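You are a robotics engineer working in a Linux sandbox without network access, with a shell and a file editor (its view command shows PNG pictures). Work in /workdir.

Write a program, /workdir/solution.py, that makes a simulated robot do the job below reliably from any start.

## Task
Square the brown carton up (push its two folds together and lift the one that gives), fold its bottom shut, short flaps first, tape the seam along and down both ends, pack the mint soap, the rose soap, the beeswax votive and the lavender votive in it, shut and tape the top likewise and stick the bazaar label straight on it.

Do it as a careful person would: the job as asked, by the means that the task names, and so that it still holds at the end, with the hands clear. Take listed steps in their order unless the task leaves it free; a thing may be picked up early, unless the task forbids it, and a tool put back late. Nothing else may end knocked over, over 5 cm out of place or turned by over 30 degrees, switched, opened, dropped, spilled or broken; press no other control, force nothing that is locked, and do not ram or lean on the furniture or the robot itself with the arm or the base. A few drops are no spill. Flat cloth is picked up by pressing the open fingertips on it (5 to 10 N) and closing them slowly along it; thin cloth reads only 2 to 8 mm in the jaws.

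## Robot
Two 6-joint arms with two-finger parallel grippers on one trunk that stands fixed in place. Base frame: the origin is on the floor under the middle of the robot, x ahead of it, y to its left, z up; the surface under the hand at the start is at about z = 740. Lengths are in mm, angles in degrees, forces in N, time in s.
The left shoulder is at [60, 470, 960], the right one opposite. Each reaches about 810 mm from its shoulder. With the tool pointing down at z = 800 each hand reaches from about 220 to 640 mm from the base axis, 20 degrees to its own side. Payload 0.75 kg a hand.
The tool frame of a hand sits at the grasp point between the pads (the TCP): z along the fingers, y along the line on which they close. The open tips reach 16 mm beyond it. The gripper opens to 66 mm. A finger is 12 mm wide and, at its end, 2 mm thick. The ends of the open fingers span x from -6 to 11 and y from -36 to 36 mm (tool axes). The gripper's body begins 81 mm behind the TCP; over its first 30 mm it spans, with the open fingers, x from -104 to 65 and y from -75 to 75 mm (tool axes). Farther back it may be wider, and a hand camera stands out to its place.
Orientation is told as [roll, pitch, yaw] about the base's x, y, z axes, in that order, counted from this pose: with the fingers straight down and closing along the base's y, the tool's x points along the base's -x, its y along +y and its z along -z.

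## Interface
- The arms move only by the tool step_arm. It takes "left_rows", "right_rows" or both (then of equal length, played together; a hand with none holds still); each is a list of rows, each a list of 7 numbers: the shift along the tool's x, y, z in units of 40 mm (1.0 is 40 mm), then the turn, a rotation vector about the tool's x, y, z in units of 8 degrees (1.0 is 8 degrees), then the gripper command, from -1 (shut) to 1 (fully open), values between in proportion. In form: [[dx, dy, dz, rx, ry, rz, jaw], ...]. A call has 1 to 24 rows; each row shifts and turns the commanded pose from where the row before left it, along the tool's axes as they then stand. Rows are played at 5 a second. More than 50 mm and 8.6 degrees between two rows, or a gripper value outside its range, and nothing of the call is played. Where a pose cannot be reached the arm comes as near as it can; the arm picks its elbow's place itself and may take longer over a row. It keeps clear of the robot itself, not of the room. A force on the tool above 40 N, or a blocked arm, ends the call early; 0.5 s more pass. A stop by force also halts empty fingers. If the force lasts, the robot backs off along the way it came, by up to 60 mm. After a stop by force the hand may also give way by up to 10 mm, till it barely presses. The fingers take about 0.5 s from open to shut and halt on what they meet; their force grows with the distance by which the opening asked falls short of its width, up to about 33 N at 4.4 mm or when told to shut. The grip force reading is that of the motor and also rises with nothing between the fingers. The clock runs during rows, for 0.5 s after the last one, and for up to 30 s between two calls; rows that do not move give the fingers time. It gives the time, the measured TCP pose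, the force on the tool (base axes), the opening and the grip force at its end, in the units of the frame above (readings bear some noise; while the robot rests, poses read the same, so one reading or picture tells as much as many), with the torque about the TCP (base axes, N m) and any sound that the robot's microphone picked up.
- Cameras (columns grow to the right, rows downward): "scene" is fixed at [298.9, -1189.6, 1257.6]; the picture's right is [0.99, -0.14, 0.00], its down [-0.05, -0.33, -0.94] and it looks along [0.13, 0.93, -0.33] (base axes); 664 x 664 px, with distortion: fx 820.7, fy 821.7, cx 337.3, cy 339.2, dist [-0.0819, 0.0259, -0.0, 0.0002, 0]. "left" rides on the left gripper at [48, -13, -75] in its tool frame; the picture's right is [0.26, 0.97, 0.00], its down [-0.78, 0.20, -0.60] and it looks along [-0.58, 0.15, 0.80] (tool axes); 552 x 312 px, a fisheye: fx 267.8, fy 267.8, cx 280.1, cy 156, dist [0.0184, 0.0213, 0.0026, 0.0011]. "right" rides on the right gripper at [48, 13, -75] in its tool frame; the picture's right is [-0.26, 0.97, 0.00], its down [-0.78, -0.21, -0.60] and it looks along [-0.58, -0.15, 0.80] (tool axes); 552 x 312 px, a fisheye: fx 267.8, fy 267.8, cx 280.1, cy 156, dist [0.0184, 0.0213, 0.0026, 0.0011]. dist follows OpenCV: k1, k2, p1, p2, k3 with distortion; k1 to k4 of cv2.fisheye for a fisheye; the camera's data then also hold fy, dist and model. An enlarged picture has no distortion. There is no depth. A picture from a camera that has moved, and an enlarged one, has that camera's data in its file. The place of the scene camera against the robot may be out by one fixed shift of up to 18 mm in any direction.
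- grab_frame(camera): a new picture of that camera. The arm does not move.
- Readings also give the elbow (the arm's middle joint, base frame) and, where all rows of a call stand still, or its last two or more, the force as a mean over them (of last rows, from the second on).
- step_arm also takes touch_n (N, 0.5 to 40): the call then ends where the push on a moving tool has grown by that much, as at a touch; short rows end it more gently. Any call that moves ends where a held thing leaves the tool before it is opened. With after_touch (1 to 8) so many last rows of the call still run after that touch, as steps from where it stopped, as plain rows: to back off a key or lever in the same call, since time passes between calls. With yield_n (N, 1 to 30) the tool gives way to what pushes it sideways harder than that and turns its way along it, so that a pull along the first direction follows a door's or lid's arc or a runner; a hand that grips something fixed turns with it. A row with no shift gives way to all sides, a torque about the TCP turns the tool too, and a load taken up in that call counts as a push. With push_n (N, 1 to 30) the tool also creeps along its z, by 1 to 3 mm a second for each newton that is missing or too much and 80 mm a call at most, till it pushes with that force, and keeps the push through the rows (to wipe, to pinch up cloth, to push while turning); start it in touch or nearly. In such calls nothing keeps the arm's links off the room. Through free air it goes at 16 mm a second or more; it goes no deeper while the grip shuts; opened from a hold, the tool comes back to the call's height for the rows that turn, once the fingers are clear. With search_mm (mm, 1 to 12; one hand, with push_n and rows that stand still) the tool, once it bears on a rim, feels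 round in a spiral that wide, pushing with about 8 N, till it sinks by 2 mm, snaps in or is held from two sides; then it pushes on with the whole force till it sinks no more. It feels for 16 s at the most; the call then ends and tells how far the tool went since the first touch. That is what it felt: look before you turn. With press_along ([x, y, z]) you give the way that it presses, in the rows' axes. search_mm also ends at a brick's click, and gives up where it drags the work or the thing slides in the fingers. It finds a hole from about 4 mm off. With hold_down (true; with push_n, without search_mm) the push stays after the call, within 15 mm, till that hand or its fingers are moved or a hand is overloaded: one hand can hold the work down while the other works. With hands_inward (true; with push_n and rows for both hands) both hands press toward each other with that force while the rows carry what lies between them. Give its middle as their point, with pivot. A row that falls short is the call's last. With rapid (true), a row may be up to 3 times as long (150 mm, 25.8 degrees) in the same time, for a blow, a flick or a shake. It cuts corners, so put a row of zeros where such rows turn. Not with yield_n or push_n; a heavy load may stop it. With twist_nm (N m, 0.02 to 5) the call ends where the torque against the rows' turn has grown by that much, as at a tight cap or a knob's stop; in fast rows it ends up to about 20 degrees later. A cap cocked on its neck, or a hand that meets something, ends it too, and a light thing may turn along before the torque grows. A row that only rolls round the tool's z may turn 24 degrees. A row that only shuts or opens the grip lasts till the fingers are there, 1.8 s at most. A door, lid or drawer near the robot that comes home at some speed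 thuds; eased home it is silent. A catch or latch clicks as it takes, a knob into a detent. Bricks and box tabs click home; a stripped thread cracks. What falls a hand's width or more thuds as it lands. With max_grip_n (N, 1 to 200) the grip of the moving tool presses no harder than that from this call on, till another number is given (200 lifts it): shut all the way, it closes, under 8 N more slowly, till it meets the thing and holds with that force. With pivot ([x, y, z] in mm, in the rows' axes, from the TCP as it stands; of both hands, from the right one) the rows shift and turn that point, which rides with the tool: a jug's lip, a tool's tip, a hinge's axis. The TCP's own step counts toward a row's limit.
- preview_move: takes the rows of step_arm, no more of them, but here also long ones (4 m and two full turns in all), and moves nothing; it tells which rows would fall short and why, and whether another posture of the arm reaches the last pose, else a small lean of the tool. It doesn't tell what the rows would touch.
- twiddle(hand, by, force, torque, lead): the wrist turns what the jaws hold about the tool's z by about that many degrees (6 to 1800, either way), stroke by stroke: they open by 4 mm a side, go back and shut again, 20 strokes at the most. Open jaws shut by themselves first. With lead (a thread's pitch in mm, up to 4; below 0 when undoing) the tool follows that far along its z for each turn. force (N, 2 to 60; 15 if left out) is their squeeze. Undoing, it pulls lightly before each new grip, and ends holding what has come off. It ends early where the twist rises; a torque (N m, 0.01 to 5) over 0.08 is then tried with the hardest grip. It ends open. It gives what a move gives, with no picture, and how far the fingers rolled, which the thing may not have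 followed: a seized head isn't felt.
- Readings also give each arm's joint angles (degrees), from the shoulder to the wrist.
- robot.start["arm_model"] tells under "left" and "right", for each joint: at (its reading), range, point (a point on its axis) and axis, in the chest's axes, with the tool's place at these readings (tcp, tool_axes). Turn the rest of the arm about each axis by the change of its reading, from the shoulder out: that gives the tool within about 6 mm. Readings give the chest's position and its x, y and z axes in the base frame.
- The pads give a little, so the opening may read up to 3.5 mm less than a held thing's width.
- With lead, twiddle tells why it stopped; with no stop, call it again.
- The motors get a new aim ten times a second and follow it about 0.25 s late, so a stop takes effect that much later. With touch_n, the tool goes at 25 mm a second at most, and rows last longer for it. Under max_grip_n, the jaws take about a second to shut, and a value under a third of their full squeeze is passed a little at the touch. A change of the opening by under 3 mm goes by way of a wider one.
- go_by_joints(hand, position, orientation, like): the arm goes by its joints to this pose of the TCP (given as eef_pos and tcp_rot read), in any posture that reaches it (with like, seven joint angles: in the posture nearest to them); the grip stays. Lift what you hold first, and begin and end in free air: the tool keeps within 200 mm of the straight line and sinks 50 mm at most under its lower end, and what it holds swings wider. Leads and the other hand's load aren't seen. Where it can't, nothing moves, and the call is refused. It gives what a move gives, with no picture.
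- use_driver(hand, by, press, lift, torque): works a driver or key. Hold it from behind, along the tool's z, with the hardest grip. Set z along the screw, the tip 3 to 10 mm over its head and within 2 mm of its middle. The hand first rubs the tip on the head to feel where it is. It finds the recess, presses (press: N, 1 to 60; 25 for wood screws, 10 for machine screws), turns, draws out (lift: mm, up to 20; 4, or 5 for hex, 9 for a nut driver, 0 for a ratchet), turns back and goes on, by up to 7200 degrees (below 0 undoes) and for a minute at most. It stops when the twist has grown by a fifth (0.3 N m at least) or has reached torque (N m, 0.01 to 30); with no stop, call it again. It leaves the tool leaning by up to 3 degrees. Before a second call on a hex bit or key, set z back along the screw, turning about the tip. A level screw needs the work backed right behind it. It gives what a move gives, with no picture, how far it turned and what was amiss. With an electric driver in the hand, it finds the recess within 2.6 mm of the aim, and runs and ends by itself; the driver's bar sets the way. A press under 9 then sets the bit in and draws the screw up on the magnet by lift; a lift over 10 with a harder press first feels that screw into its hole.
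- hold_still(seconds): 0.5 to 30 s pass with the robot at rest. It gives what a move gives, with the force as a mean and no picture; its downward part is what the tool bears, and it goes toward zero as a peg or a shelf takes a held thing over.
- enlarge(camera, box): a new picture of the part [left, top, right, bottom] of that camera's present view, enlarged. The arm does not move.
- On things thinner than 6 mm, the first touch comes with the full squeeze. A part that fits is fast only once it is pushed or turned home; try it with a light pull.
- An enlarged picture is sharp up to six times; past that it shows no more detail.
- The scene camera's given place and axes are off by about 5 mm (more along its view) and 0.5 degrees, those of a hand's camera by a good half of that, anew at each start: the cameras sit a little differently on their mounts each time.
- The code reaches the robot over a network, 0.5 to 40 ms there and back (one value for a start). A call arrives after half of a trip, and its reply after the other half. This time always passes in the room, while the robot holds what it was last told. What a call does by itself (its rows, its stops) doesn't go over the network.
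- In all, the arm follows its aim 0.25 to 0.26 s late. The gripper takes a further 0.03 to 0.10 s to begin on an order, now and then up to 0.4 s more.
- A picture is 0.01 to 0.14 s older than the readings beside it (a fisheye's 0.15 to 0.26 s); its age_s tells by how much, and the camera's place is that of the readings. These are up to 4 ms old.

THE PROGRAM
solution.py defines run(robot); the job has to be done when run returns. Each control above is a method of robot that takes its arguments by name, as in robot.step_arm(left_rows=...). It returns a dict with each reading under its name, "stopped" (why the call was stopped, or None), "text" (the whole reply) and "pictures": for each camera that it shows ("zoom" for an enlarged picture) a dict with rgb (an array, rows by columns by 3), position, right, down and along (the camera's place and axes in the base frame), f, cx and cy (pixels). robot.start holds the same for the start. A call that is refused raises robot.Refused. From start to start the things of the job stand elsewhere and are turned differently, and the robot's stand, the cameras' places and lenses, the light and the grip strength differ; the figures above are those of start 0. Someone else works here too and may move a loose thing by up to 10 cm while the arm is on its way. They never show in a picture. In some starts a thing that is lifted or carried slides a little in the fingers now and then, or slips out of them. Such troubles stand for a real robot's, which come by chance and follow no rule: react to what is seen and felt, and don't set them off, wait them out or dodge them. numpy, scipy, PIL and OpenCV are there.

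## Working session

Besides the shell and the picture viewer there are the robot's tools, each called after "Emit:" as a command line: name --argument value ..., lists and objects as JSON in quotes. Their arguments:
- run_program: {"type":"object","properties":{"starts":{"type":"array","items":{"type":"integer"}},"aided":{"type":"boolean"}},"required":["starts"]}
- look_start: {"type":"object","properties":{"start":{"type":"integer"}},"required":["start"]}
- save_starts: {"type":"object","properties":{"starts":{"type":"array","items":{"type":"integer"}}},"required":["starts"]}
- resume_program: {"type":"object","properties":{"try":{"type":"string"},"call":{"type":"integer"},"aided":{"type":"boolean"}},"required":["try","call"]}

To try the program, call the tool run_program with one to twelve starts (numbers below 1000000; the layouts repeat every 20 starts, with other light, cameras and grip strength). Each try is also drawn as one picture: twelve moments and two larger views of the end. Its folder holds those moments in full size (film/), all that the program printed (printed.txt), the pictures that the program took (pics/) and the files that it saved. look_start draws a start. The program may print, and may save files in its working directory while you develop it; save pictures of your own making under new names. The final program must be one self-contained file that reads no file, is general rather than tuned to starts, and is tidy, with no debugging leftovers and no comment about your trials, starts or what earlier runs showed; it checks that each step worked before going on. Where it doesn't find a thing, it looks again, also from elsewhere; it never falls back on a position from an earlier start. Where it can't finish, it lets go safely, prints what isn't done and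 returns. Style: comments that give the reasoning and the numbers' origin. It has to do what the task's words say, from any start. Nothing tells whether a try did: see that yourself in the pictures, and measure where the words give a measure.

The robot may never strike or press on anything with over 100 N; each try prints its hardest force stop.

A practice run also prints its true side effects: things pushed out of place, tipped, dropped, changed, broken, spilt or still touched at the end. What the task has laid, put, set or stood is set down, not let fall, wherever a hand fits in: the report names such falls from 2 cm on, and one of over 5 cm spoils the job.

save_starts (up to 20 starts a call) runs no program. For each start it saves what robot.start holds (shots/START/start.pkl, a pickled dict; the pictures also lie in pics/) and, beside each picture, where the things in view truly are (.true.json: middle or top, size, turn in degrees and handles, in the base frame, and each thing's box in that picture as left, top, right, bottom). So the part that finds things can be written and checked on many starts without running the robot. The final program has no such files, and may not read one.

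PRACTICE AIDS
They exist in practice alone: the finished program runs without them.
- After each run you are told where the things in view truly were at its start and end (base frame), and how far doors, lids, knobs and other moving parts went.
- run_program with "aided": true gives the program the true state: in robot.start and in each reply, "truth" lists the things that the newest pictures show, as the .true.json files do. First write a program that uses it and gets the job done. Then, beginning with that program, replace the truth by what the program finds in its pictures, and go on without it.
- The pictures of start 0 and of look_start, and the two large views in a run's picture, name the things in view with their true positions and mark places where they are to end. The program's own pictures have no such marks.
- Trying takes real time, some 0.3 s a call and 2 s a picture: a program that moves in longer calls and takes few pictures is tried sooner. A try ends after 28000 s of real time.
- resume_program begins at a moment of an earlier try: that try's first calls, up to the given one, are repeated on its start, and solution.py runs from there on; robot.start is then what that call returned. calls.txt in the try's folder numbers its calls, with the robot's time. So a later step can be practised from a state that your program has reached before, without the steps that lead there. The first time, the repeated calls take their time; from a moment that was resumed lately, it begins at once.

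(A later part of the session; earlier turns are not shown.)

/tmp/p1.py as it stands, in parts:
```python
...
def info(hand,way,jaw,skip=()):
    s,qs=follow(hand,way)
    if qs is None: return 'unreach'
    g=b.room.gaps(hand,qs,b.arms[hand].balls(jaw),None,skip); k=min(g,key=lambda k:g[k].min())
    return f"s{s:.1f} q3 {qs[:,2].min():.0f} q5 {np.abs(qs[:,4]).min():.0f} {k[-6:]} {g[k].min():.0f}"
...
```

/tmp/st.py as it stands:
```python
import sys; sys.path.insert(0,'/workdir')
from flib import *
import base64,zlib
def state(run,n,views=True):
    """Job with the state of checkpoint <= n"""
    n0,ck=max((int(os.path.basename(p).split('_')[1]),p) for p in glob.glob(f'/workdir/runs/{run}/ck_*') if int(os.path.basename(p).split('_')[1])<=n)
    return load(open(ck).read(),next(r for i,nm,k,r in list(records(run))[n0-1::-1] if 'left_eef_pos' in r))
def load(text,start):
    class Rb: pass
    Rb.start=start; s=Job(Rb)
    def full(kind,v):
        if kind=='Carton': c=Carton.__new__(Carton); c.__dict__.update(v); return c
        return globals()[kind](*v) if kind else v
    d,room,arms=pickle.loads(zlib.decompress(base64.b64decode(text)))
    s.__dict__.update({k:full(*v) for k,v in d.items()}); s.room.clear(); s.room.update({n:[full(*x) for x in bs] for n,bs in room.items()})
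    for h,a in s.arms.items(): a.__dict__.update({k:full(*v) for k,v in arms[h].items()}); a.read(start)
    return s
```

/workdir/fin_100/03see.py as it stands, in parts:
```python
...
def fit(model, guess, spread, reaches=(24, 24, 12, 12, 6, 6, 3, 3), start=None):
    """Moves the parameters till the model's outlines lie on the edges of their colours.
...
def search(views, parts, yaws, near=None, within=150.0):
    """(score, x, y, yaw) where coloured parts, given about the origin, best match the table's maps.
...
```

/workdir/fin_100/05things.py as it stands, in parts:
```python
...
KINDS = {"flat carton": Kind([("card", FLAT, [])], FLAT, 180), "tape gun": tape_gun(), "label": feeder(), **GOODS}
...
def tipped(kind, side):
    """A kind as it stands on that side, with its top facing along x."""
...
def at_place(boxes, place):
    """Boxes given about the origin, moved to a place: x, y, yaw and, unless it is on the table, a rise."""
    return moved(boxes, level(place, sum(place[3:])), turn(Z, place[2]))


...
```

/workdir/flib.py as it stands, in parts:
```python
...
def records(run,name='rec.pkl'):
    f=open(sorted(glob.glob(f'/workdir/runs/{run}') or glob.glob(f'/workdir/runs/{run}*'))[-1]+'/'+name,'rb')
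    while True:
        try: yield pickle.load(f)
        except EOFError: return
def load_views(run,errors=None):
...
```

Emit:
run_program --starts '[1023,1019,1062,1070]' --aided true

```text
start 1023: the program ran to its end; ended at 214 s after 101 calls; force stops 0; side effects: none; picture: runs/101_start1023/film.png
truly, at the start (base frame, mm): brown carton middle [448.0, -230.0, 742.0], turned -56.0 degrees; mint soap middle [624.0, -140.0, 753.0], turned -44.0 degrees; brown carton inside top [411.0, -255.0, 818.0], turned -56.0 degrees; rose soap middle [412.0, 90.0, 753.0], turned 178.0 degrees; beeswax votive middle [340.0, 112.0, 758.0], turned -119.0 degrees; lavender votive middle [480.0, -2.0, 758.0], turned 153.0 degrees; bazaar label middle [629.0, 44.0, 815.0], turned -83.0 degrees; brown carton left bottom flap middle [358.0, -249.0, 748.0], turned to 0.0 degrees (shut 90.0, open 0.0); brown carton left wall middle [428.0, -201.0, 748.0], turned to 2.0 degrees (shut 90.0, open 0.0); brown carton front bottom flap middle [374.0, -280.0, 742.0], turned to 0.0 degrees (shut 90.0, open 0.0); brown carton left top flap middle [498.0, -154.0, 748.0], turned to 0.0 degrees (shut 90.0, open 0.0); brown carton front top flap middle [521.0, -180.0, 742.0], turned to 0.0 degrees (shut 90.0, open 0.0); brown carton back bottom flap middle [459.0, -404.0, 751.0], turned to 0.0 degrees (shut 90.0, open 0.0); brown carton back wall middle [532.0, -354.0, 751.0], turned to 178.0 degrees (shut 90.0, open 0.0); label feeder middle [655.0, 48.0, 777.0], turned -83.0 degrees; brown carton right bottom flap middle [482.0, -431.0, 744.0], turned to -0.0 degrees (shut 90.0, open 0.0)
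truly, at the end (base frame, mm): brown carton middle [448.0, -230.0, 742.0], turned -56.0 degrees; mint soap middle [624.0, -140.0, 753.0], turned -44.0 degrees; brown carton inside top [411.0, -255.0, 818.0], turned -56.0 degrees; rose soap middle [412.0, 90.0, 753.0], turned 178.0 degrees; beeswax votive middle [340.0, 112.0, 758.0], turned -119.0 degrees; lavender votive middle [480.0, -2.0, 758.0], turned 153.0 degrees; bazaar label middle [629.0, 44.0, 815.0], turned -83.0 degrees; brown carton back bottom flap middle [459.0, -404.0, 751.0], turned to 0.0 degrees (shut 90.0, open 0.0); brown carton right bottom flap middle [482.0, -431.0, 744.0], turned to -0.0 degrees (shut 90.0, open 0.0); brown carton front bottom flap middle [374.0, -280.0, 742.0], turned to 0.0 degrees (shut 90.0, open 0.0); brown carton left bottom flap middle [358.0, -249.0, 748.0], turned to 0.0 degrees (shut 90.0, open 0.0); brown carton back wall middle [532.0, -354.0, 751.0], turned to 178.0 degrees (shut 90.0, open 0.0); brown carton left wall middle [428.0, -201.0, 748.0], turned to 2.0 degrees (shut 90.0, open 0.0); red tape gun middle [595.0, -587.0, 769.0], turned 9.0 degrees; brown carton back top flap middle [605.0, -304.0, 751.0], turned to 0.0 degrees (shut 90.0, open 0.0)
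truly, parts that move: brown carton left bottom flap turns from 90 (shut) to 0 (open) degrees: 0 at the start, 0 to 0 on the way, 0 at the end; brown carton left wall turns from 90 (shut) to 0 (open) degrees: 2 at the start, 2 to 2 on the way, 2 at the end; brown carton front bottom flap turns from 90 (shut) to 0 (open) degrees: 0 at the start, 0 to 0 on the way, 0 at the end; brown carton left top flap turns from 90 (shut) to 0 (open) degrees: 0 at the start, 0 to 0 on the way, 0 at the end; brown carton front top flap turns from 90 (shut) to 0 (open) degrees: 0 at the start, 0 to 0 on the way, 0 at the end; brown carton back bottom flap turns from 90 (shut) to 0 (open) degrees: 0 at the start, 0 to 0 on the way, 0 at the end; brown carton back wall turns from 90 (shut) to 0 (open) degrees: 178 at the start, 178 to 178 on the way, 178 at the end; brown carton right bottom flap turns from 90 (shut) to 0 (open) degrees: -0 at the start, -0 to -0 on the way, -0 at the end

start 1019: the program ran to its end; ended at 223 s after 106 calls; force stops 0; side effects: none; picture: runs/101_start1019/film.png
truly, at the start (base frame, mm): mint soap middle [351.0, -91.0, 753.0], turned 123.0 degrees; brown carton inside top [477.0, -212.0, 818.0], turned -105.0 degrees; rose soap middle [468.0, 143.0, 753.0], turned -95.0 degrees; beeswax votive middle [357.0, 82.0, 758.0], turned 157.0 degrees; lavender votive middle [434.0, 29.0, 758.0], turned 81.0 degrees; bazaar label middle [641.0, 73.0, 815.0], turned -92.0 degrees; brown carton left bottom flap middle [447.0, -167.0, 748.0], turned to 0.0 degrees (shut 90.0, open 0.0); brown carton front bottom flap middle [434.0, -200.0, 742.0], turned to 0.0 degrees (shut 90.0, open 0.0); brown carton back bottom flap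 middle [395.0, -345.0, 751.0], turned to 0.0 degrees (shut 90.0, open 0.0); brown carton left wall middle [529.0, -189.0, 748.0], turned to 2.0 degrees (shut 90.0, open 0.0); brown carton right bottom flap middle [390.0, -380.0, 744.0], turned to -0.0 degrees (shut 90.0, open 0.0); brown carton back wall middle [481.0, -368.0, 751.0], turned to 178.0 degrees (shut 90.0, open 0.0); brown carton right wall middle [472.0, -402.0, 744.0], turned to 2.0 degrees (shut 90.0, open 0.0); brown carton left top flap middle [611.0, -211.0, 748.0], turned to 0.0 degrees (shut 90.0, open 0.0); brown carton front top flap middle [606.0, -246.0, 742.0], turned to 0.0 degrees (shut 90.0, open 0.0); brown carton back top flap middle [567.0, -391.0, 751.0], turned to 0.0 degrees (shut 90.0, open 0.0)
truly, at the end (base frame, mm): mint soap middle [342.0, -90.0, 753.0], turned 127.0 degrees; brown carton inside top [491.0, -156.0, 818.0], turned -98.0 degrees; rose soap middle [468.0, 143.0, 753.0], turned -95.0 degrees; beeswax votive middle [357.0, 82.0, 758.0], turned 157.0 degrees; lavender votive middle [434.0, 29.0, 758.0], turned 81.0 degrees; bazaar label middle [641.0, 73.0, 815.0], turned -92.0 degrees; brown carton right bottom flap middle [425.0, -333.0, 744.0], turned to 0.0 degrees (shut 90.0, open 0.0); brown carton back bottom flap middle [426.0, -298.0, 751.0], turned to 0.0 degrees (shut 90.0, open 0.0); brown carton right wall middle [509.0, -345.0, 744.0], turned to 2.0 degrees (shut 90.0, open 0.0); brown carton back wall middle [514.0, -310.0, 751.0], turned to 178.0 degrees (shut 90.0, open 0.0); brown carton right top flap middle [593.0, -357.0, 744.0], turned to -0.1 degrees (shut 90.0, open 0.0); red tape gun middle [580.0, -597.0, 769.0], turned 10.0 degrees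; brown carton back top flap middle [602.0, -323.0, 751.0], turned to 0.5 degrees (shut 90.0, open 0.0); brown carton front bottom flap middle [447.0, -149.0, 742.0], turned to 0.0 degrees (shut 90.0, open 0.0)
truly, parts that move: brown carton left bottom flap turns from 90 (shut) to 0 (open) degrees: 0 at the start, 0 to 0 on the way, 0 at the end; brown carton front bottom flap turns from 90 (shut) to 0 (open) degrees: 0 at the start, 0 to 0 on the way, 0 at the end; brown carton back bottom flap turns from 90 (shut) to 0 (open) degrees: 0 at the start, 0 to 0 on the way, 0 at the end; brown carton left wall turns from 90 (shut) to 0 (open) degrees: 2 at the start, 2 to 2 on the way, 2 at the end; brown carton right bottom flap turns from 90 (shut) to 0 (open) degrees: -0 at the start, -0 to -0 on the way, 0 at the end; brown carton back wall turns from 90 (shut) to 0 (open) degrees: 178 at the start, 178 to 178 on the way, 178 at the end; brown carton right wall turns from 90 (shut) to 0 (open) degrees: 2 at the start, 2 to 2 on the way, 2 at the end; brown carton left top flap turns from 90 (shut) to 0 (open) degrees: 0 at the start, 0 to 0 on the way, 0 at the end

start 1062: the program ran to its end; ended at 296 s after 128 calls; force stops 0; side effects: none; picture: runs/101_start1062/film.png
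truly, at the start (base frame, mm): mint soap middle [350.0, 62.0, 753.0], turned 69.0 degrees; brown carton inside top [445.0, -126.0, 818.0], turned -109.0 degrees; rose soap middle [384.0, 198.0, 753.0], turned 153.0 degrees; beeswax votive middle [492.0, 93.0, 758.0], turned -67.0 degrees; lavender votive middle [605.0, 75.0, 758.0], turned 20.0 degrees; bazaar label middle [592.0, 201.0, 815.0], turned -86.0 degrees; brown carton back bottom flap middle [355.0, -254.0, 751.0], turned to 0.0 degrees (shut 90.0, open 0.0); brown carton front bottom flap middle [403.0, -112.0, 742.0], turned to 0.0 degrees (shut 90.0, open 0.0); brown carton left bottom flap middle [418.0, -80.0, 748.0], turned to 0.0 degrees (shut 90.0, open 0.0); brown carton right bottom flap middle [347.0, -288.0, 744.0], turned to -0.0 degrees (shut 90.0, open 0.0); brown carton back wall middle [439.0, -282.0, 751.0], turned to 178.0 degrees (shut 90.0, open 0.0); brown carton left wall middle [498.0, -107.0, 748.0], turned to 2.0 degrees (shut 90.0, open 0.0); brown carton right wall middle [428.0, -316.0, 744.0], turned to 2.0 degrees (shut 90.0, open 0.0); brown carton back top flap middle [523.0, -311.0, 751.0], turned to 0.0 degrees (shut 90.0, open 0.0); brown carton front top flap middle [571.0, -169.0, 742.0], turned to 0.0 degrees (shut 90.0, open 0.0); brown carton left top flap middle [579.0, -134.0, 748.0], turned to 0.0 degrees (shut 90.0, open 0.0)
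truly, at the end (base frame, mm): brown carton middle [487.0, -140.0, 742.0], turned -109.0 degrees; mint soap middle [350.0, 62.0, 753.0], turned 69.0 degrees; brown carton inside top [445.0, -126.0, 818.0], turned -109.0 degrees; rose soap middle [384.0, 198.0, 753.0], turned 153.0 degrees; beeswax votive middle [492.0, 93.0, 758.0], turned -67.0 degrees; lavender votive middle [605.0, 75.0, 758.0], turned 20.0 degrees; bazaar label middle [592.0, 201.0, 815.0], turned -86.0 degrees; brown carton right bottom flap middle [347.0, -288.0, 744.0], turned to -0.0 degrees (shut 90.0, open 0.0); brown carton right wall middle [428.0, -316.0, 744.0], turned to 2.0 degrees (shut 90.0, open 0.0); brown carton back bottom flap middle [355.0, -254.0, 751.0], turned to 0.0 degrees (shut 90.0, open 0.0); brown carton back wall middle [439.0, -282.0, 751.0], turned to 178.0 degrees (shut 90.0, open 0.0); brown carton right top flap middle [508.0, -343.0, 744.0], turned to -0.0 degrees (shut 90.0, open 0.0); brown carton back top flap middle [523.0, -311.0, 751.0], turned to 0.0 degrees (shut 90.0, open 0.0); red tape gun middle [613.0, -485.0, 769.0], turned 4.0 degrees; label feeder middle [618.0, 203.0, 777.0], turned -86.0 degrees
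truly, parts that move: brown carton back bottom flap turns from 90 (shut) to 0 (open) degrees: 0 at the start, 0 to 0 on the way, 0 at the end; brown carton front bottom flap turns from 90 (shut) to 0 (open) degrees: 0 at the start, 0 to 0 on the way, 0 at the end; brown carton left bottom flap turns from 90 (shut) to 0 (open) degrees: 0 at the start, 0 to 0 on the way, 0 at the end; brown carton right bottom flap turns from 90 (shut) to 0 (open) degrees: -0 at the start, -0 to -0 on the way, -0 at the end; brown carton back wall turns from 90 (shut) to 0 (open) degrees: 178 at the start, 178 to 178 on the way, 178 at the end; brown carton left wall turns from 90 (shut) to 0 (open) degrees: 2 at the start, 2 to 2 on the way, 2 at the end; brown carton right wall turns from 90 (shut) to 0 (open) degrees: 2 at the start, 2 to 2 on the way, 2 at the end; brown carton back top flap turns from 90 (shut) to 0 (open) degrees: 0 at the start, 0 to 0 on the way, 0 at the end

start 1070: the program ran to its end; ended at 210 s after 97 calls; force stops 0; side effects: none; picture: runs/101_start1070/film.png
truly, at the start (base frame, mm): brown carton middle [439.0, -146.0, 742.0], turned -93.0 degrees; mint soap middle [297.0, 37.0, 753.0], turned 89.0 degrees; brown carton inside top [395.0, -144.0, 818.0], turned -93.0 degrees; rose soap middle [410.0, 147.0, 753.0], turned 34.0 degrees; beeswax votive middle [550.0, 10.0, 758.0], turned 175.0 degrees; lavender votive middle [460.0, 52.0, 758.0], turned 46.0 degrees; bazaar label middle [567.0, 125.0, 815.0], turned -90.0 degrees; brown carton left bottom flap middle [356.0, -107.0, 748.0], turned to 0.0 degrees (shut 90.0, open 0.0); brown carton front bottom flap middle [351.0, -142.0, 742.0], turned to 0.0 degrees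 (shut 90.0, open 0.0); brown carton left wall middle [441.0, -111.0, 748.0], turned to 2.0 degrees (shut 90.0, open 0.0); brown carton back bottom flap middle [343.0, -291.0, 751.0], turned to 0.0 degrees (shut 90.0, open 0.0); brown carton back wall middle [431.0, -296.0, 751.0], turned to 178.0 degrees (shut 90.0, open 0.0); brown carton right bottom flap middle [345.0, -326.0, 744.0], turned to -0.0 degrees (shut 90.0, open 0.0); brown carton left top flap middle [526.0, -116.0, 748.0], turned to 0.0 degrees (shut 90.0, open 0.0); brown carton front top flap middle [528.0, -151.0, 742.0], turned to 0.0 degrees (shut 90.0, open 0.0); brown carton back top flap middle [520.0, -301.0, 751.0], turned to 0.0 degrees (shut 90.0, open 0.0)
truly, at the end (base frame, mm): brown carton middle [439.0, -146.0, 742.0], turned -93.0 degrees; mint soap middle [297.0, 37.0, 753.0], turned 89.0 degrees; brown carton inside top [395.0, -144.0, 818.0], turned -93.0 degrees; rose soap middle [410.0, 147.0, 753.0], turned 34.0 degrees; beeswax votive middle [550.0, 10.0, 758.0], turned 175.0 degrees; lavender votive middle [460.0, 52.0, 758.0], turned 46.0 degrees; bazaar label middle [567.0, 125.0, 815.0], turned -90.0 degrees; brown carton right bottom flap middle [345.0, -326.0, 744.0], turned to -0.0 degrees (shut 90.0, open 0.0); brown carton back bottom flap middle [343.0, -291.0, 751.0], turned to 0.0 degrees (shut 90.0, open 0.0); brown carton back wall middle [431.0, -296.0, 751.0], turned to 178.0 degrees (shut 90.0, open 0.0); brown carton back top flap middle [520.0, -301.0, 751.0], turned to 0.0 degrees (shut 90.0, open 0.0); red tape gun middle [567.0, -486.0, 769.0], turned 19.0 degrees; label feeder middle [593.0, 125.0, 777.0], turned -90.0 degrees; brown carton front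 bottom flap middle [351.0, -142.0, 742.0], turned to 0.0 degrees (shut 90.0, open 0.0)
truly, parts that move: brown carton left bottom flap turns from 90 (shut) to 0 (open) degrees: 0 at the start, 0 to 0 on the way, 0 at the end; brown carton front bottom flap turns from 90 (shut) to 0 (open) degrees: 0 at the start, 0 to 0 on the way, 0 at the end; brown carton left wall turns from 90 (shut) to 0 (open) degrees: 2 at the start, 2 to 2 on the way, 2 at the end; brown carton back bottom flap turns from 90 (shut) to 0 (open) degrees: 0 at the start, 0 to 0 on the way, 0 at the end; brown carton back wall turns from 90 (shut) to 0 (open) degrees: 178 at the start, 178 to 178 on the way, 178 at the end; brown carton right bottom flap turns from 90 (shut) to 0 (open) degrees: -0 at the start, -0 to -0 on the way, -0 at the end; brown carton left top flap turns from 90 (shut) to 0 (open) degrees: 0 at the start, 0 to 0 on the way, 0 at the end; brown carton front top flap turns from 90 (shut) to 0 (open) degrees: 0 at the start, 0 to 0 on the way, 0 at the end
```

```bash
cd /workdir; for d in $(ls -d runs/1*_start* | tail -4); do echo $d; cut -c1-200 $d/log.txt; done
```

```text
runs/101_start1019
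[46] home [570.0, -592.0, 769.0] 13.0 0 seen [ 561.3 -601.9   10.5]
[58] displaced [694.0, -550.0, 769.0] -97.0 0 seen [ 682.2 -563.9  262.5]
[75] dragged [586.0, -585.0, 769.0] 9.0 0 seen [ 574.6 -596.8    8.1]
[106] end [580.0, -597.0, 769.0] 10.0 0 seen [ 569.3 -608.1   10.2]
runs/101_start1023
[45] home [589.0, -583.0, 769.0] 11.0 0 seen [ 589.7 -588.3    9.4]
[57] displaced [718.0, -563.0, 769.0] 71.0 0 seen [ 715.9 -567.5   70.4]
[69] dragged [598.0, -582.0, 769.0] 11.0 0 seen [ 597.4 -586.4   11.4]
[101] end [595.0, -587.0, 769.0] 9.0 0 seen [ 594.1 -592.6    9.2]
runs/101_start1062
[46] home [605.0, -490.0, 769.0] 4.0 0 seen [ 605.9 -481.8    5.4]
[61] displaced [736.0, -492.0, 769.0] 43.0 0 seen [ 735.1 -483.    43.9]
[100] dragged [618.0, -494.0, 769.0] 4.0 0 seen [ 620.  -487.9    4.5]
[128] end [613.0, -485.0, 769.0] 4.0 0 seen [ 611.3 -479.5    5.4]
runs/101_start1070
[45] home [561.0, -487.0, 769.0] 21.0 0 seen [ 567.  -487.8   19.7]
[58] displaced [590.0, -551.0, 769.0] 97.0 0 seen [ 595.1 -550.7   98.4]
[71] dragged [566.0, -493.0, 769.0] 20.0 0 seen [ 572.7 -491.3   20.1]
[97] end [567.0, -486.0, 769.0] 19.0 0 seen [ 571.9 -486.4   20.2]
```

```bash
cd /workdir && cat fin/*.py > solution.py && rm -rf fin_102 && cp -r fin fin_102; python3 -m py_compile solution.py; python3 -m pyflakes solution.py 2>&1 | head; awk 'length>130' solution.py | wc -l; grep -n -i "truth\|pickle\|open(\|start [0-9]\|trial\|debug\|\brun [0-9]" solution.py | cut -c1-120; python3 dry.py 3 2>&1 | tail -2 | cut -c1-300; cd /tmp; python3 - <<'E'
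from st import *
for n,name,k,r in records('101_start1062'):
    if 61<n<92: print(n,name[0],np.round(r['right_eef_pos']) if 'right_eef_pos' in r else '',r.get('right_opening',''),end=' | ')
E
```

```text
python3.13: No module named pyflakes
0
1670:    def push_open(self, left, right, u, skew):
1757:            self.push_open(*plans, heading(place[2]), skew)
3 22s sim 1052 MOVE mint | r:set the rose soap down:7/-9 | MOVE rose | l:bend a flap:-0/-8 | l:bend a flap:4/-15 | r:set the mint soap down:6/-9 | MOVE rose | r:set the beeswax votive down:3/-13 | MOVE lave | r:set the lavender votive down:3/-1
62 s [ 665. -540.  886.] 65.9 | 63 s [ 705. -505.  972.] 65.9 | 64 g   | 65 s [ 645. -581.  849.] 57.7 | 66 s [ 645. -582.  849.] 57.7 | 67 s [ 645. -583.  850.] 57.7 | 68 s [ 645. -581.  850.] 57.7 | 69 s [ 531. -535.  783.] 21.8 | 70 s [ 484. -513.  855.] 57.8 | 71 s [ 703. -508.  981.] 65.8 | 72 g   | 73 s [ 622. -507.  905.] 65.8 | 74 s [ 614. -503.  904.] 65.8 | 75 g   | 76 s [ 700. -576.  931.] 65.8 | 77 g   | 78 s [ 401. -441. 1057.] 65.8 | 79 s [ 310. -454. 1055.] 65.8 | 80 s [ 310. -454. 1055.] 65.8 | 81 g   | 82 s [ 309. -454. 1055.] 65.8 | 83 s [ 309. -454. 1054.] 65.8 | 84 g   | 85 s [ 308. -454. 1054.] 65.8 | 86 s [ 308. -454. 1054.] 65.8 | 87 g   | 88 s [ 308. -454. 1055.] 65.8 | 89 s [ 420. -218.  979.] 65.8 | 90 g   | 91 s [ 653. -111.  932.] 65.8 | 
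```

```bash
cd /tmp; cat > w9.py <<'E'
from st import *
V=[v for v in load_views('101_start1062') if v.info['n'] in (72,75,77)]
name='tape gun'; kinds = [KINDS[name], *(tipped(KINDS[name], side) for side in KINDS[name].sides)]
print([np.round(search(V[:1], k.parts, range(0, 360, 20)),2).tolist() for k in kinds])
score,*near,_=max(search(V[:1], k.parts, range(0, 360, 20)) for k in kinds)
for k in kinds:
  for parts in (k.parts,[*k.parts,*k.marks])[:1+len(k.marks)]:
    g=search(V,parts,range(0,360,10),near)
    f=fit(lambda p:[(v,c,at_place(b,p),at_place(s,p)) for v in V for c,b,s in k.parts],g[1:],(20,20,15),(16,10,6,4,3)); print(np.round(g,2).tolist(),f.x,round(f.share,2),f.count)
print(V[0].info['truth']['red tape gun']['centre'])
E
python3 w9.py
```

```text
[[0.21, 685.0, -490.0, 140.0], [0.39, 740.0, -495.0, 80.0], [0.22, 715.0, -545.0, 220.0]]
[0.25, 690.0, -495.0, 0.0] [ 706.  -481.3    4.8] 0.14 43
[0.46, 650.0, -440.0, 260.0] [ 648.  -439.5  261.8] 0.47 106
[0.42, 720.0, -540.0, 50.0] [ 735.8 -546.7   54.4] 0.07 20
[0.27, 625.0, -400.0, 20.0] [ 620.7 -410.2   21.3] 0.02 4
[618.0, -494.0, 769.0]
```

Emit:
run_program --starts '[132,133,134,135,136,137,138,139,140,141,142,143]'

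```text
start 132: the program ran to its end; ended at 1748 s after 926 calls; force stops 0; side effects: none; picture: runs/102_start132/film.png
truly, at the start (base frame, mm): brown carton middle [460.0, -100.0, 742.0], turned -90.0 degrees; mint soap middle [523.0, 79.0, 753.0], turned 117.0 degrees; brown carton inside top [415.0, -100.0, 818.0], turned -90.0 degrees; rose soap middle [494.0, 236.0, 753.0], turned -41.0 degrees; beeswax votive middle [345.0, 150.0, 758.0], turned 126.0 degrees; lavender votive middle [619.0, 51.0, 758.0], turned 103.0 degrees; bazaar label middle [625.0, 170.0, 815.0], turned -90.0 degrees; brown carton left bottom flap middle [375.0, -65.0, 748.0], turned to 0.0 degrees (shut 90.0, open 0.0); brown carton front bottom flap middle [371.0, -100.0, 742.0], turned to 0.0 degrees (shut 90.0, open 0.0); brown carton back bottom flap middle [371.0, -250.0, 751.0], turned to 0.0 degrees (shut 90.0, open 0.0); brown carton left wall middle [460.0, -65.0, 748.0], turned to 2.0 degrees (shut 90.0, open 0.0); brown carton back wall middle [460.0, -250.0, 751.0], turned to 178.0 degrees (shut 90.0, open 0.0); brown carton right bottom flap middle [375.0, -285.0, 744.0], turned to -0.0 degrees (shut 90.0, open 0.0); brown carton left top flap middle [545.0, -65.0, 748.0], turned to 0.0 degrees (shut 90.0, open 0.0); brown carton front top flap middle [549.0, -100.0, 742.0], turned to 0.0 degrees (shut 90.0, open 0.0); brown carton back top flap middle [549.0, -250.0, 751.0], turned to 0.0 degrees (shut 90.0, open 0.0)
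truly, at the end (base frame, mm): brown carton middle [467.0, -144.0, 792.0], turned -47.0 degrees; bazaar label middle [429.0, -181.0, 845.0], turned -137.0 degrees; brown carton back top flap middle [387.0, -228.0, 843.0], turned to 90.2 degrees (shut 90.0, open 0.0); brown carton right top flap middle [462.0, -254.0, 838.0], turned to 92.0 degrees (shut 90.0, open 0.0); brown carton back wall middle [359.0, -254.0, 792.0], turned to 92.6 degrees (shut 90.0, open 0.0); brown carton right wall middle [489.0, -281.0, 792.0], turned to 87.4 degrees (shut 90.0, open 0.0); red tape gun middle [517.0, -503.0, 769.0], turned 10.0 degrees; brown carton front top flap middle [439.0, -170.0, 843.0], turned to 90.3 degrees (shut 90.0, open 0.0); brown carton left top flap middle [363.0, -144.0, 839.0], turned to 90.0 degrees (shut 90.0, open 0.0); brown carton back bottom flap middle [387.0, -228.0, 742.0], turned to 90.0 degrees (shut 90.0, open 0.0); brown carton left wall middle [336.0, -117.0, 792.0], turned to 87.4 degrees (shut 90.0, open 0.0); brown carton front bottom flap middle [439.0, -170.0, 742.0], turned to 90.0 degrees (shut 90.0, open 0.0); brown carton left bottom flap middle [363.0, -144.0, 745.0], turned to 89.7 degrees (shut 90.0, open 0.0)
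truly, parts that move: brown carton left bottom flap turns from 90 (shut) to 0 (open) degrees: 0 at the start, 0 to 166.9 on the way, 89.7 at the end; brown carton front bottom flap turns from 90 (shut) to 0 (open) degrees: 0 at the start, -1.5 to 90.3 on the way, 90 at the end; brown carton back bottom flap turns from 90 (shut) to 0 (open) degrees: 0 at the start, -1.9 to 90.4 on the way, 90 at the end; brown carton left wall turns from 90 (shut) to 0 (open) degrees: 2 at the start, 2 to 120.1 on the way, 87.4 at the end; brown carton back wall turns from 90 (shut) to 0 (open) degrees: 178 at the start, 59.9 to 178 on the way, 92.6 at the end; brown carton right bottom flap turns from 90 (shut) to 0 (open) degrees: -0 at the start, -0 to 163.8 on the way, 89.7 at the end; brown carton left top flap turns from 90 (shut) to 0 (open) degrees: 0 at the start, 0 to 164.2 on the way, 90 at the end; brown carton front top flap turns from 90 (shut) to 0 (open) degrees: 0 at the start, -37.9 to 90.3 on the way, 90.3 at the end
The carton is packed, taped and labelled.

start 133: the program ran to its end; ended at 1280 s after 693 calls; force stops 0; side effects: none; picture: runs/102_start133/film.png
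truly, at the start (base frame, mm): brown carton middle [460.0, -50.0, 742.0], turned -90.0 degrees; mint soap middle [413.0, 246.0, 753.0], turned -174.0 degrees; brown carton inside top [415.0, -50.0, 818.0], turned -90.0 degrees; rose soap middle [516.0, 263.0, 753.0], turned -86.0 degrees; beeswax votive middle [401.0, 97.0, 758.0], turned 82.0 degrees; lavender votive middle [643.0, 102.0, 758.0], turned 173.0 degrees; bazaar label middle [625.0, 220.0, 815.0], turned -90.0 degrees; brown carton back bottom flap middle [371.0, -200.0, 751.0], turned to 0.0 degrees (shut 90.0, open 0.0); brown carton front bottom flap middle [371.0, -50.0, 742.0], turned to 0.0 degrees (shut 90.0, open 0.0); brown carton left bottom flap middle [375.0, -15.0, 748.0], turned to 0.0 degrees (shut 90.0, open 0.0); brown carton right bottom flap middle [375.0, -235.0, 744.0], turned to -0.0 degrees (shut 90.0, open 0.0); brown carton back wall middle [460.0, -200.0, 751.0], turned to 178.0 degrees (shut 90.0, open 0.0); brown carton left wall middle [460.0, -15.0, 748.0], turned to 2.0 degrees (shut 90.0, open 0.0); brown carton right wall middle [460.0, -235.0, 744.0], turned to 2.0 degrees (shut 90.0, open 0.0); label feeder middle [651.0, 220.0, 777.0], turned -90.0 degrees; brown carton back top flap middle [549.0, -200.0, 751.0], turned to 0.0 degrees (shut 90.0, open 0.0)
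truly, at the end (base frame, mm): brown carton middle [451.0, -138.0, 792.0], turned -51.0 degrees; beeswax votive middle [439.0, -181.0, 764.0], turned 85.0 degrees; lavender votive middle [701.0, 32.0, 758.0], turned 177.0 degrees; bazaar label middle [625.0, 220.0, 815.0], turned -90.0 degrees; brown carton back top flap middle [324.0, -250.0, 878.0], turned to -23.4 degrees (shut 90.0, open 0.0); brown carton right top flap middle [464.0, -276.0, 877.0], turned to 0.0 degrees (shut 90.0, open 0.0); brown carton back wall middle [336.0, -240.0, 792.0], turned to 92.6 degrees (shut 90.0, open 0.0); brown carton right wall middle [464.0, -276.0, 792.0], turned to 87.4 degrees (shut 90.0, open 0.0); red tape gun middle [512.0, -452.0, 769.0], turned 9.0 degrees; brown carton left top flap middle [323.0, -102.0, 877.0], turned to -0.0 degrees (shut 90.0, open 0.0); brown carton right bottom flap middle [439.0, -248.0, 746.0], turned to 89.9 degrees (shut 90.0, open 0.0); brown carton front top flap middle [461.0, -131.0, 879.0], turned to -19.1 degrees (shut 90.0, open 0.0); brown carton back bottom flap middle [366.0, -216.0, 742.0], turned to 90.1 degrees (shut 90.0, open 0.0); brown carton left wall middle [323.0, -102.0, 792.0], turned to 87.4 degrees (shut 90.0, open 0.0)
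truly, parts that move: brown carton back bottom flap turns from 90 (shut) to 0 (open) degrees: 0 at the start, -2.7 to 90.4 on the way, 90.1 at the end; brown carton front bottom flap turns from 90 (shut) to 0 (open) degrees: 0 at the start, -1.9 to 90.4 on the way, 90.2 at the end; brown carton left bottom flap turns from 90 (shut) to 0 (open) degrees: 0 at the start, 0 to 172 on the way, 89.9 at the end; brown carton right bottom flap turns from 90 (shut) to 0 (open) degrees: -0 at the start, -0 to 169.2 on the way, 89.9 at the end; brown carton back wall turns from 90 (shut) to 0 (open) degrees: 178 at the start, 61.5 to 178 on the way, 92.6 at the end; brown carton left wall turns from 90 (shut) to 0 (open) degrees: 2 at the start, 2 to 118.5 on the way, 87.4 at the end; brown carton right wall turns from 90 (shut) to 0 (open) degrees: 2 at the start, 2 to 118.5 on the way, 87.4 at the end; brown carton back top flap turns from 90 (shut) to 0 (open) degrees: 0 at the start, -50.5 to 2.6 on the way, -23.4 at the end
Stopped, because no way is found to move the lavender votive. Not done: pack the lavender votive; fold the top's short flaps; shut and tape the top; lay the label on; press the label down; tidy up.

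start 134: the program ran to its end; ended at 1828 s after 973 calls; force stops 0; side effects: none; picture: runs/102_start134/film.png
truly, at the start (base frame, mm): brown carton middle [486.0, -129.0, 742.0], turned -82.0 degrees; mint soap middle [468.0, 55.0, 753.0], turned 26.0 degrees; brown carton inside top [442.0, -135.0, 818.0], turned -82.0 degrees; rose soap middle [546.0, 148.0, 753.0], turned 175.0 degrees; beeswax votive middle [348.0, 116.0, 758.0], turned 92.0 degrees; lavender votive middle [439.0, 173.0, 758.0], turned 180.0 degrees; bazaar label middle [642.0, 61.0, 815.0], turned -65.0 degrees; brown carton left bottom flap middle [397.0, -106.0, 748.0], turned to 0.0 degrees (shut 90.0, open 0.0); brown carton front bottom flap middle [398.0, -141.0, 742.0], turned to 0.0 degrees (shut 90.0, open 0.0); brown carton left wall middle [481.0, -94.0, 748.0], turned to 2.0 degrees (shut 90.0, open 0.0); brown carton back bottom flap middle [420.0, -290.0, 751.0], turned to 0.0 degrees (shut 90.0, open 0.0); brown carton left top flap middle [565.0, -82.0, 748.0], turned to 0.0 degrees (shut 90.0, open 0.0); brown carton back wall middle [508.0, -277.0, 751.0], turned to 178.0 degrees (shut 90.0, open 0.0); brown carton right bottom flap middle [429.0, -324.0, 744.0], turned to -0.0 degrees (shut 90.0, open 0.0); brown carton front top flap middle [574.0, -116.0, 742.0], turned to 0.0 degrees (shut 90.0, open 0.0); brown carton right wall middle [513.0, -312.0, 744.0], turned to 2.0 degrees (shut 90.0, open 0.0)
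truly, at the end (base frame, mm): brown carton middle [455.0, -143.0, 792.0], turned -47.0 degrees; bazaar label middle [422.0, -174.0, 845.0], turned -137.0 degrees; brown carton back top flap middle [375.0, -225.0, 843.0], turned to 90.2 degrees (shut 90.0, open 0.0); brown carton right top flap middle [450.0, -252.0, 839.0], turned to 90.6 degrees (shut 90.0, open 0.0); brown carton back wall middle [347.0, -251.0, 792.0], turned to 92.6 degrees (shut 90.0, open 0.0); brown carton right wall middle [477.0, -279.0, 792.0], turned to 87.4 degrees (shut 90.0, open 0.0); red tape gun middle [493.0, -494.0, 769.0], turned 17.0 degrees; brown carton front top flap middle [427.0, -168.0, 843.0], turned to 90.4 degrees (shut 90.0, open 0.0); brown carton left wall middle [325.0, -115.0, 792.0], turned to 87.4 degrees (shut 90.0, open 0.0)
truly, parts that move: brown carton left bottom flap turns from 90 (shut) to 0 (open) degrees: 0 at the start, 0 to 167.2 on the way, 89.7 at the end; brown carton front bottom flap turns from 90 (shut) to 0 (open) degrees: 0 at the start, -1.6 to 90.3 on the way, 90 at the end; brown carton left wall turns from 90 (shut) to 0 (open) degrees: 2 at the start, 2 to 116.3 on the way, 87.4 at the end; brown carton back bottom flap turns from 90 (shut) to 0 (open) degrees: 0 at the start, -7.4 to 90.3 on the way, 90 at the end; brown carton left top flap turns from 90 (shut) to 0 (open) degrees: 0 at the start, -0.1 to 172 on the way, 93.3 at the end; brown carton back wall turns from 90 (shut) to 0 (open) degrees: 178 at the start, 63.7 to 178 on the way, 92.6 at the end; brown carton right bottom flap turns from 90 (shut) to 0 (open) degrees: -0 at the start, -0 to 167.7 on the way, 89.7 at the end; brown carton front top flap turns from 90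 (shut) to 0 (open) degrees: 0 at the start, -27 to 90.4 on the way, 90.4 at the end
The carton is packed, taped and labelled.

start 135: the program ran to its end; ended at 1901 s after 1023 calls; force stops 0; side effects: none; picture: runs/102_start135/film.png
truly, at the start (base frame, mm): brown carton middle [402.0, -270.0, 742.0], turned -34.0 degrees; mint soap middle [321.0, -82.0, 753.0], turned -178.0 degrees; brown carton inside top [377.0, -307.0, 818.0], turned -34.0 degrees; rose soap middle [332.0, 4.0, 753.0], turned -114.0 degrees; beeswax votive middle [333.0, 92.0, 758.0], turned 117.0 degrees; lavender votive middle [470.0, 17.0, 758.0], turned 130.0 degrees; bazaar label middle [600.0, -71.0, 815.0], turned -99.0 degrees; brown carton left bottom flap middle [326.0, -321.0, 748.0], turned to 0.0 degrees (shut 90.0, open 0.0); brown carton left wall middle [373.0, -251.0, 748.0], turned to 2.0 degrees (shut 90.0, open 0.0); brown carton front bottom flap middle [353.0, -344.0, 742.0], turned to 0.0 degrees (shut 90.0, open 0.0); brown carton left top flap middle [421.0, -180.0, 748.0], turned to 0.0 degrees (shut 90.0, open 0.0); brown carton back bottom flap middle [477.0, -428.0, 751.0], turned to 0.0 degrees (shut 90.0, open 0.0); brown carton back wall middle [526.0, -354.0, 751.0], turned to 178.0 degrees (shut 90.0, open 0.0); brown carton front top flap middle [452.0, -197.0, 742.0], turned to 0.0 degrees (shut 90.0, open 0.0); brown carton right bottom flap middle [508.0, -444.0, 744.0], turned to -0.0 degrees (shut 90.0, open 0.0); brown carton right wall middle [556.0, -374.0, 744.0], turned to 2.0 degrees (shut 90.0, open 0.0)
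truly, at the end (base frame, mm): brown carton middle [450.0, -143.0, 792.0], turned -47.0 degrees; bazaar label middle [420.0, -178.0, 845.0], turned -137.0 degrees; brown carton back top flap middle [370.0, -225.0, 843.0], turned to 90.2 degrees (shut 90.0, open 0.0); brown carton right top flap middle [445.0, -252.0, 839.0], turned to 90.2 degrees (shut 90.0, open 0.0); brown carton back wall middle [342.0, -251.0, 792.0], turned to 92.5 degrees (shut 90.0, open 0.0); brown carton right wall middle [472.0, -279.0, 792.0], turned to 87.5 degrees (shut 90.0, open 0.0); brown carton front top flap middle [422.0, -168.0, 843.0], turned to 90.3 degrees (shut 90.0, open 0.0); brown carton back bottom flap middle [370.0, -225.0, 742.0], turned to 90.0 degrees (shut 90.0, open 0.0); red tape gun middle [550.0, -580.0, 769.0], turned 6.0 degrees; brown carton left wall middle [320.0, -115.0, 792.0], turned to 87.5 degrees (shut 90.0, open 0.0)
truly, parts that move: brown carton left bottom flap turns from 90 (shut) to 0 (open) degrees: 0 at the start, 0 to 169.2 on the way, 89.7 at the end; brown carton left wall turns from 90 (shut) to 0 (open) degrees: 2 at the start, 2 to 119 on the way, 87.5 at the end; brown carton front bottom flap turns from 90 (shut) to 0 (open) degrees: 0 at the start, -1.5 to 90.4 on the way, 90 at the end; brown carton left top flap turns from 90 (shut) to 0 (open) degrees: 0 at the start, 0 to 170.4 on the way, 91.7 at the end; brown carton back bottom flap turns from 90 (shut) to 0 (open) degrees: 0 at the start, -14.6 to 90.4 on the way, 90 at the end; brown carton back wall turns from 90 (shut) to 0 (open) degrees: 178 at the start, 61 to 178 on the way, 92.5 at the end; brown carton front top flap turns from 90 (shut) to 0 (open) degrees: 0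 at the start, -58.1 to 90.4 on the way, 90.3 at the end; brown carton right bottom flap turns from 90 (shut) to 0 (open) degrees: -0 at the start, -1.3 to 167.3 on the way, 89.7 at the end
The carton is packed, taped and labelled.

start 136: the program ran to its end; ended at 1881 s after 988 calls; force stops 0; side effects: none; picture: runs/102_start136/film.png
truly, at the start (base frame, mm): brown carton middle [373.0, -52.0, 742.0], turned -85.0 degrees; mint soap middle [372.0, 142.0, 753.0], turned 148.0 degrees; brown carton inside top [329.0, -56.0, 818.0], turned -85.0 degrees; rose soap middle [482.0, 272.0, 753.0], turned -118.0 degrees; beeswax votive middle [394.0, 234.0, 758.0], turned -167.0 degrees; lavender votive middle [544.0, 163.0, 758.0], turned 50.0 degrees; bazaar label middle [651.0, 159.0, 815.0], turned -89.0 degrees; brown carton left bottom flap middle [286.0, -24.0, 748.0], turned to 0.0 degrees (shut 90.0, open 0.0); brown carton front bottom flap middle [285.0, -59.0, 742.0], turned to 0.0 degrees (shut 90.0, open 0.0); brown carton left wall middle [370.0, -17.0, 748.0], turned to 2.0 degrees (shut 90.0, open 0.0); brown carton back bottom flap middle [297.0, -209.0, 751.0], turned to 0.0 degrees (shut 90.0, open 0.0); brown carton left top flap middle [455.0, -10.0, 748.0], turned to 0.0 degrees (shut 90.0, open 0.0); brown carton back wall middle [386.0, -202.0, 751.0], turned to 178.0 degrees (shut 90.0, open 0.0); brown carton front top flap middle [462.0, -45.0, 742.0], turned to 0.0 degrees (shut 90.0, open 0.0); brown carton back top flap middle [474.0, -194.0, 751.0], turned to 0.0 degrees (shut 90.0, open 0.0); label feeder middle [677.0, 159.0, 777.0], turned -89.0 degrees
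truly, at the end (base frame, mm): brown carton middle [450.0, -143.0, 792.0], turned -47.0 degrees; bazaar label middle [415.0, -181.0, 845.0], turned -135.0 degrees; brown carton back top flap middle [371.0, -227.0, 843.0], turned to 90.2 degrees (shut 90.0, open 0.0); brown carton right top flap middle [446.0, -252.0, 838.0], turned to 91.6 degrees (shut 90.0, open 0.0); brown carton back wall middle [343.0, -253.0, 792.0], turned to 92.6 degrees (shut 90.0, open 0.0); brown carton right wall middle [474.0, -279.0, 792.0], turned to 87.4 degrees (shut 90.0, open 0.0); brown carton front top flap middle [423.0, -169.0, 843.0], turned to 90.3 degrees (shut 90.0, open 0.0); brown carton left top flap middle [347.0, -143.0, 839.0], turned to 90.0 degrees (shut 90.0, open 0.0); red tape gun middle [565.0, -426.0, 769.0], turned 16.0 degrees; brown carton left wall middle [320.0, -117.0, 792.0], turned to 87.4 degrees (shut 90.0, open 0.0); brown carton front bottom flap middle [423.0, -169.0, 742.0], turned to 90.0 degrees (shut 90.0, open 0.0)
truly, parts that move: brown carton left bottom flap turns from 90 (shut) to 0 (open) degrees: 0 at the start, 0 to 171.8 on the way, 89.7 at the end; brown carton front bottom flap turns from 90 (shut) to 0 (open) degrees: 0 at the start, -1.5 to 90.4 on the way, 90 at the end; brown carton left wall turns from 90 (shut) to 0 (open) degrees: 2 at the start, 2 to 118.5 on the way, 87.4 at the end; brown carton back bottom flap turns from 90 (shut) to 0 (open) degrees: 0 at the start, -11.9 to 90.4 on the way, 90 at the end; brown carton left top flap turns from 90 (shut) to 0 (open) degrees: 0 at the start, 0 to 168.9 on the way, 90 at the end; brown carton back wall turns from 90 (shut) to 0 (open) degrees: 178 at the start, 61.5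 to 178 on the way, 92.6 at the end; brown carton front top flap turns from 90 (shut) to 0 (open) degrees: 0 at the start, -64.9 to 90.4 on the way, 90.3 at the end; brown carton back top flap turns from 90 (shut) to 0 (open) degrees: 0 at the start, -41.9 to 90.4 on the way, 90.2 at the end
The carton is packed, taped and labelled.

start 137: the program ran to its end; ended at 1861 s after 1005 calls; force stops 0; side effects: none; picture: runs/102_start137/film.png
truly, at the start (base frame, mm): brown carton middle [391.0, -79.0, 742.0], turned -80.0 degrees; mint soap middle [576.0, 30.0, 753.0], turned 157.0 degrees; brown carton inside top [347.0, -87.0, 818.0], turned -80.0 degrees; rose soap middle [450.0, 274.0, 753.0], turned -162.0 degrees; beeswax votive middle [380.0, 184.0, 758.0], turned 60.0 degrees; lavender votive middle [396.0, 111.0, 758.0], turned -87.0 degrees; bazaar label middle [593.0, 203.0, 815.0], turned -71.0 degrees; brown carton left bottom flap middle [301.0, -59.0, 748.0], turned to 0.0 degrees (shut 90.0, open 0.0); brown carton front bottom flap middle [304.0, -94.0, 742.0], turned to 0.0 degrees (shut 90.0, open 0.0); brown carton left wall middle [385.0, -44.0, 748.0], turned to 2.0 degrees (shut 90.0, open 0.0); brown carton back bottom flap middle [329.0, -242.0, 751.0], turned to 0.0 degrees (shut 90.0, open 0.0); label feeder middle [618.0, 212.0, 777.0], turned -71.0 degrees; brown carton left top flap middle [469.0, -30.0, 748.0], turned to 0.0 degrees (shut 90.0, open 0.0); brown carton back wall middle [416.0, -227.0, 751.0], turned to 178.0 degrees (shut 90.0, open 0.0); brown carton front top flap middle [479.0, -64.0, 742.0], turned to 0.0 degrees (shut 90.0, open 0.0); brown carton right bottom flap middle [339.0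, -276.0, 744.0], turned to -0.0 degrees (shut 90.0, open 0.0)
truly, at the end (base frame, mm): bazaar label middle [418.0, -176.0, 845.0], turned -137.0 degrees; brown carton back top flap middle [369.0, -224.0, 843.0], turned to 90.1 degrees (shut 90.0, open 0.0); brown carton right top flap middle [444.0, -251.0, 838.0], turned to 92.0 degrees (shut 90.0, open 0.0); brown carton back wall middle [341.0, -250.0, 792.0], turned to 92.5 degrees (shut 90.0, open 0.0); brown carton right wall middle [471.0, -278.0, 792.0], turned to 87.5 degrees (shut 90.0, open 0.0); brown carton front top flap middle [421.0, -167.0, 843.0], turned to 90.3 degrees (shut 90.0, open 0.0); red tape gun middle [567.0, -409.0, 769.0], turned 14.0 degrees; brown carton left wall middle [319.0, -113.0, 792.0], turned to 87.5 degrees (shut 90.0, open 0.0); label feeder middle [618.0, 212.0, 777.0], turned -71.0 degrees
truly, parts that move: brown carton left bottom flap turns from 90 (shut) to 0 (open) degrees: 0 at the start, 0 to 168.4 on the way, 89.7 at the end; brown carton front bottom flap turns from 90 (shut) to 0 (open) degrees: 0 at the start, -1.4 to 90.3 on the way, 90 at the end; brown carton left wall turns from 90 (shut) to 0 (open) degrees: 2 at the start, 2 to 118.8 on the way, 87.5 at the end; brown carton back bottom flap turns from 90 (shut) to 0 (open) degrees: 0 at the start, -13.5 to 90.3 on the way, 90 at the end; brown carton left top flap turns from 90 (shut) to 0 (open) degrees: 0 at the start, 0 to 165.9 on the way, 90.6 at the end; brown carton back wall turns from 90 (shut) to 0 (open) degrees: 178 at the start, 61.2 to 178 on the way, 92.5 at the end; brown carton front top flap turns from 90 (shut) to 0 (open) degrees: 0 at the start, -59.9 to 90.4 on the way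, 90.3 at the end; brown carton right bottom flap turns from 90 (shut) to 0 (open) degrees: -0 at the start, -0 to 170.6 on the way, 89.7 at the end
The carton is packed, taped and labelled.

start 138: the program ran to its end; ended at 2167 s after 1189 calls; force stops 0; side effects: none; picture: runs/102_start138/film.png
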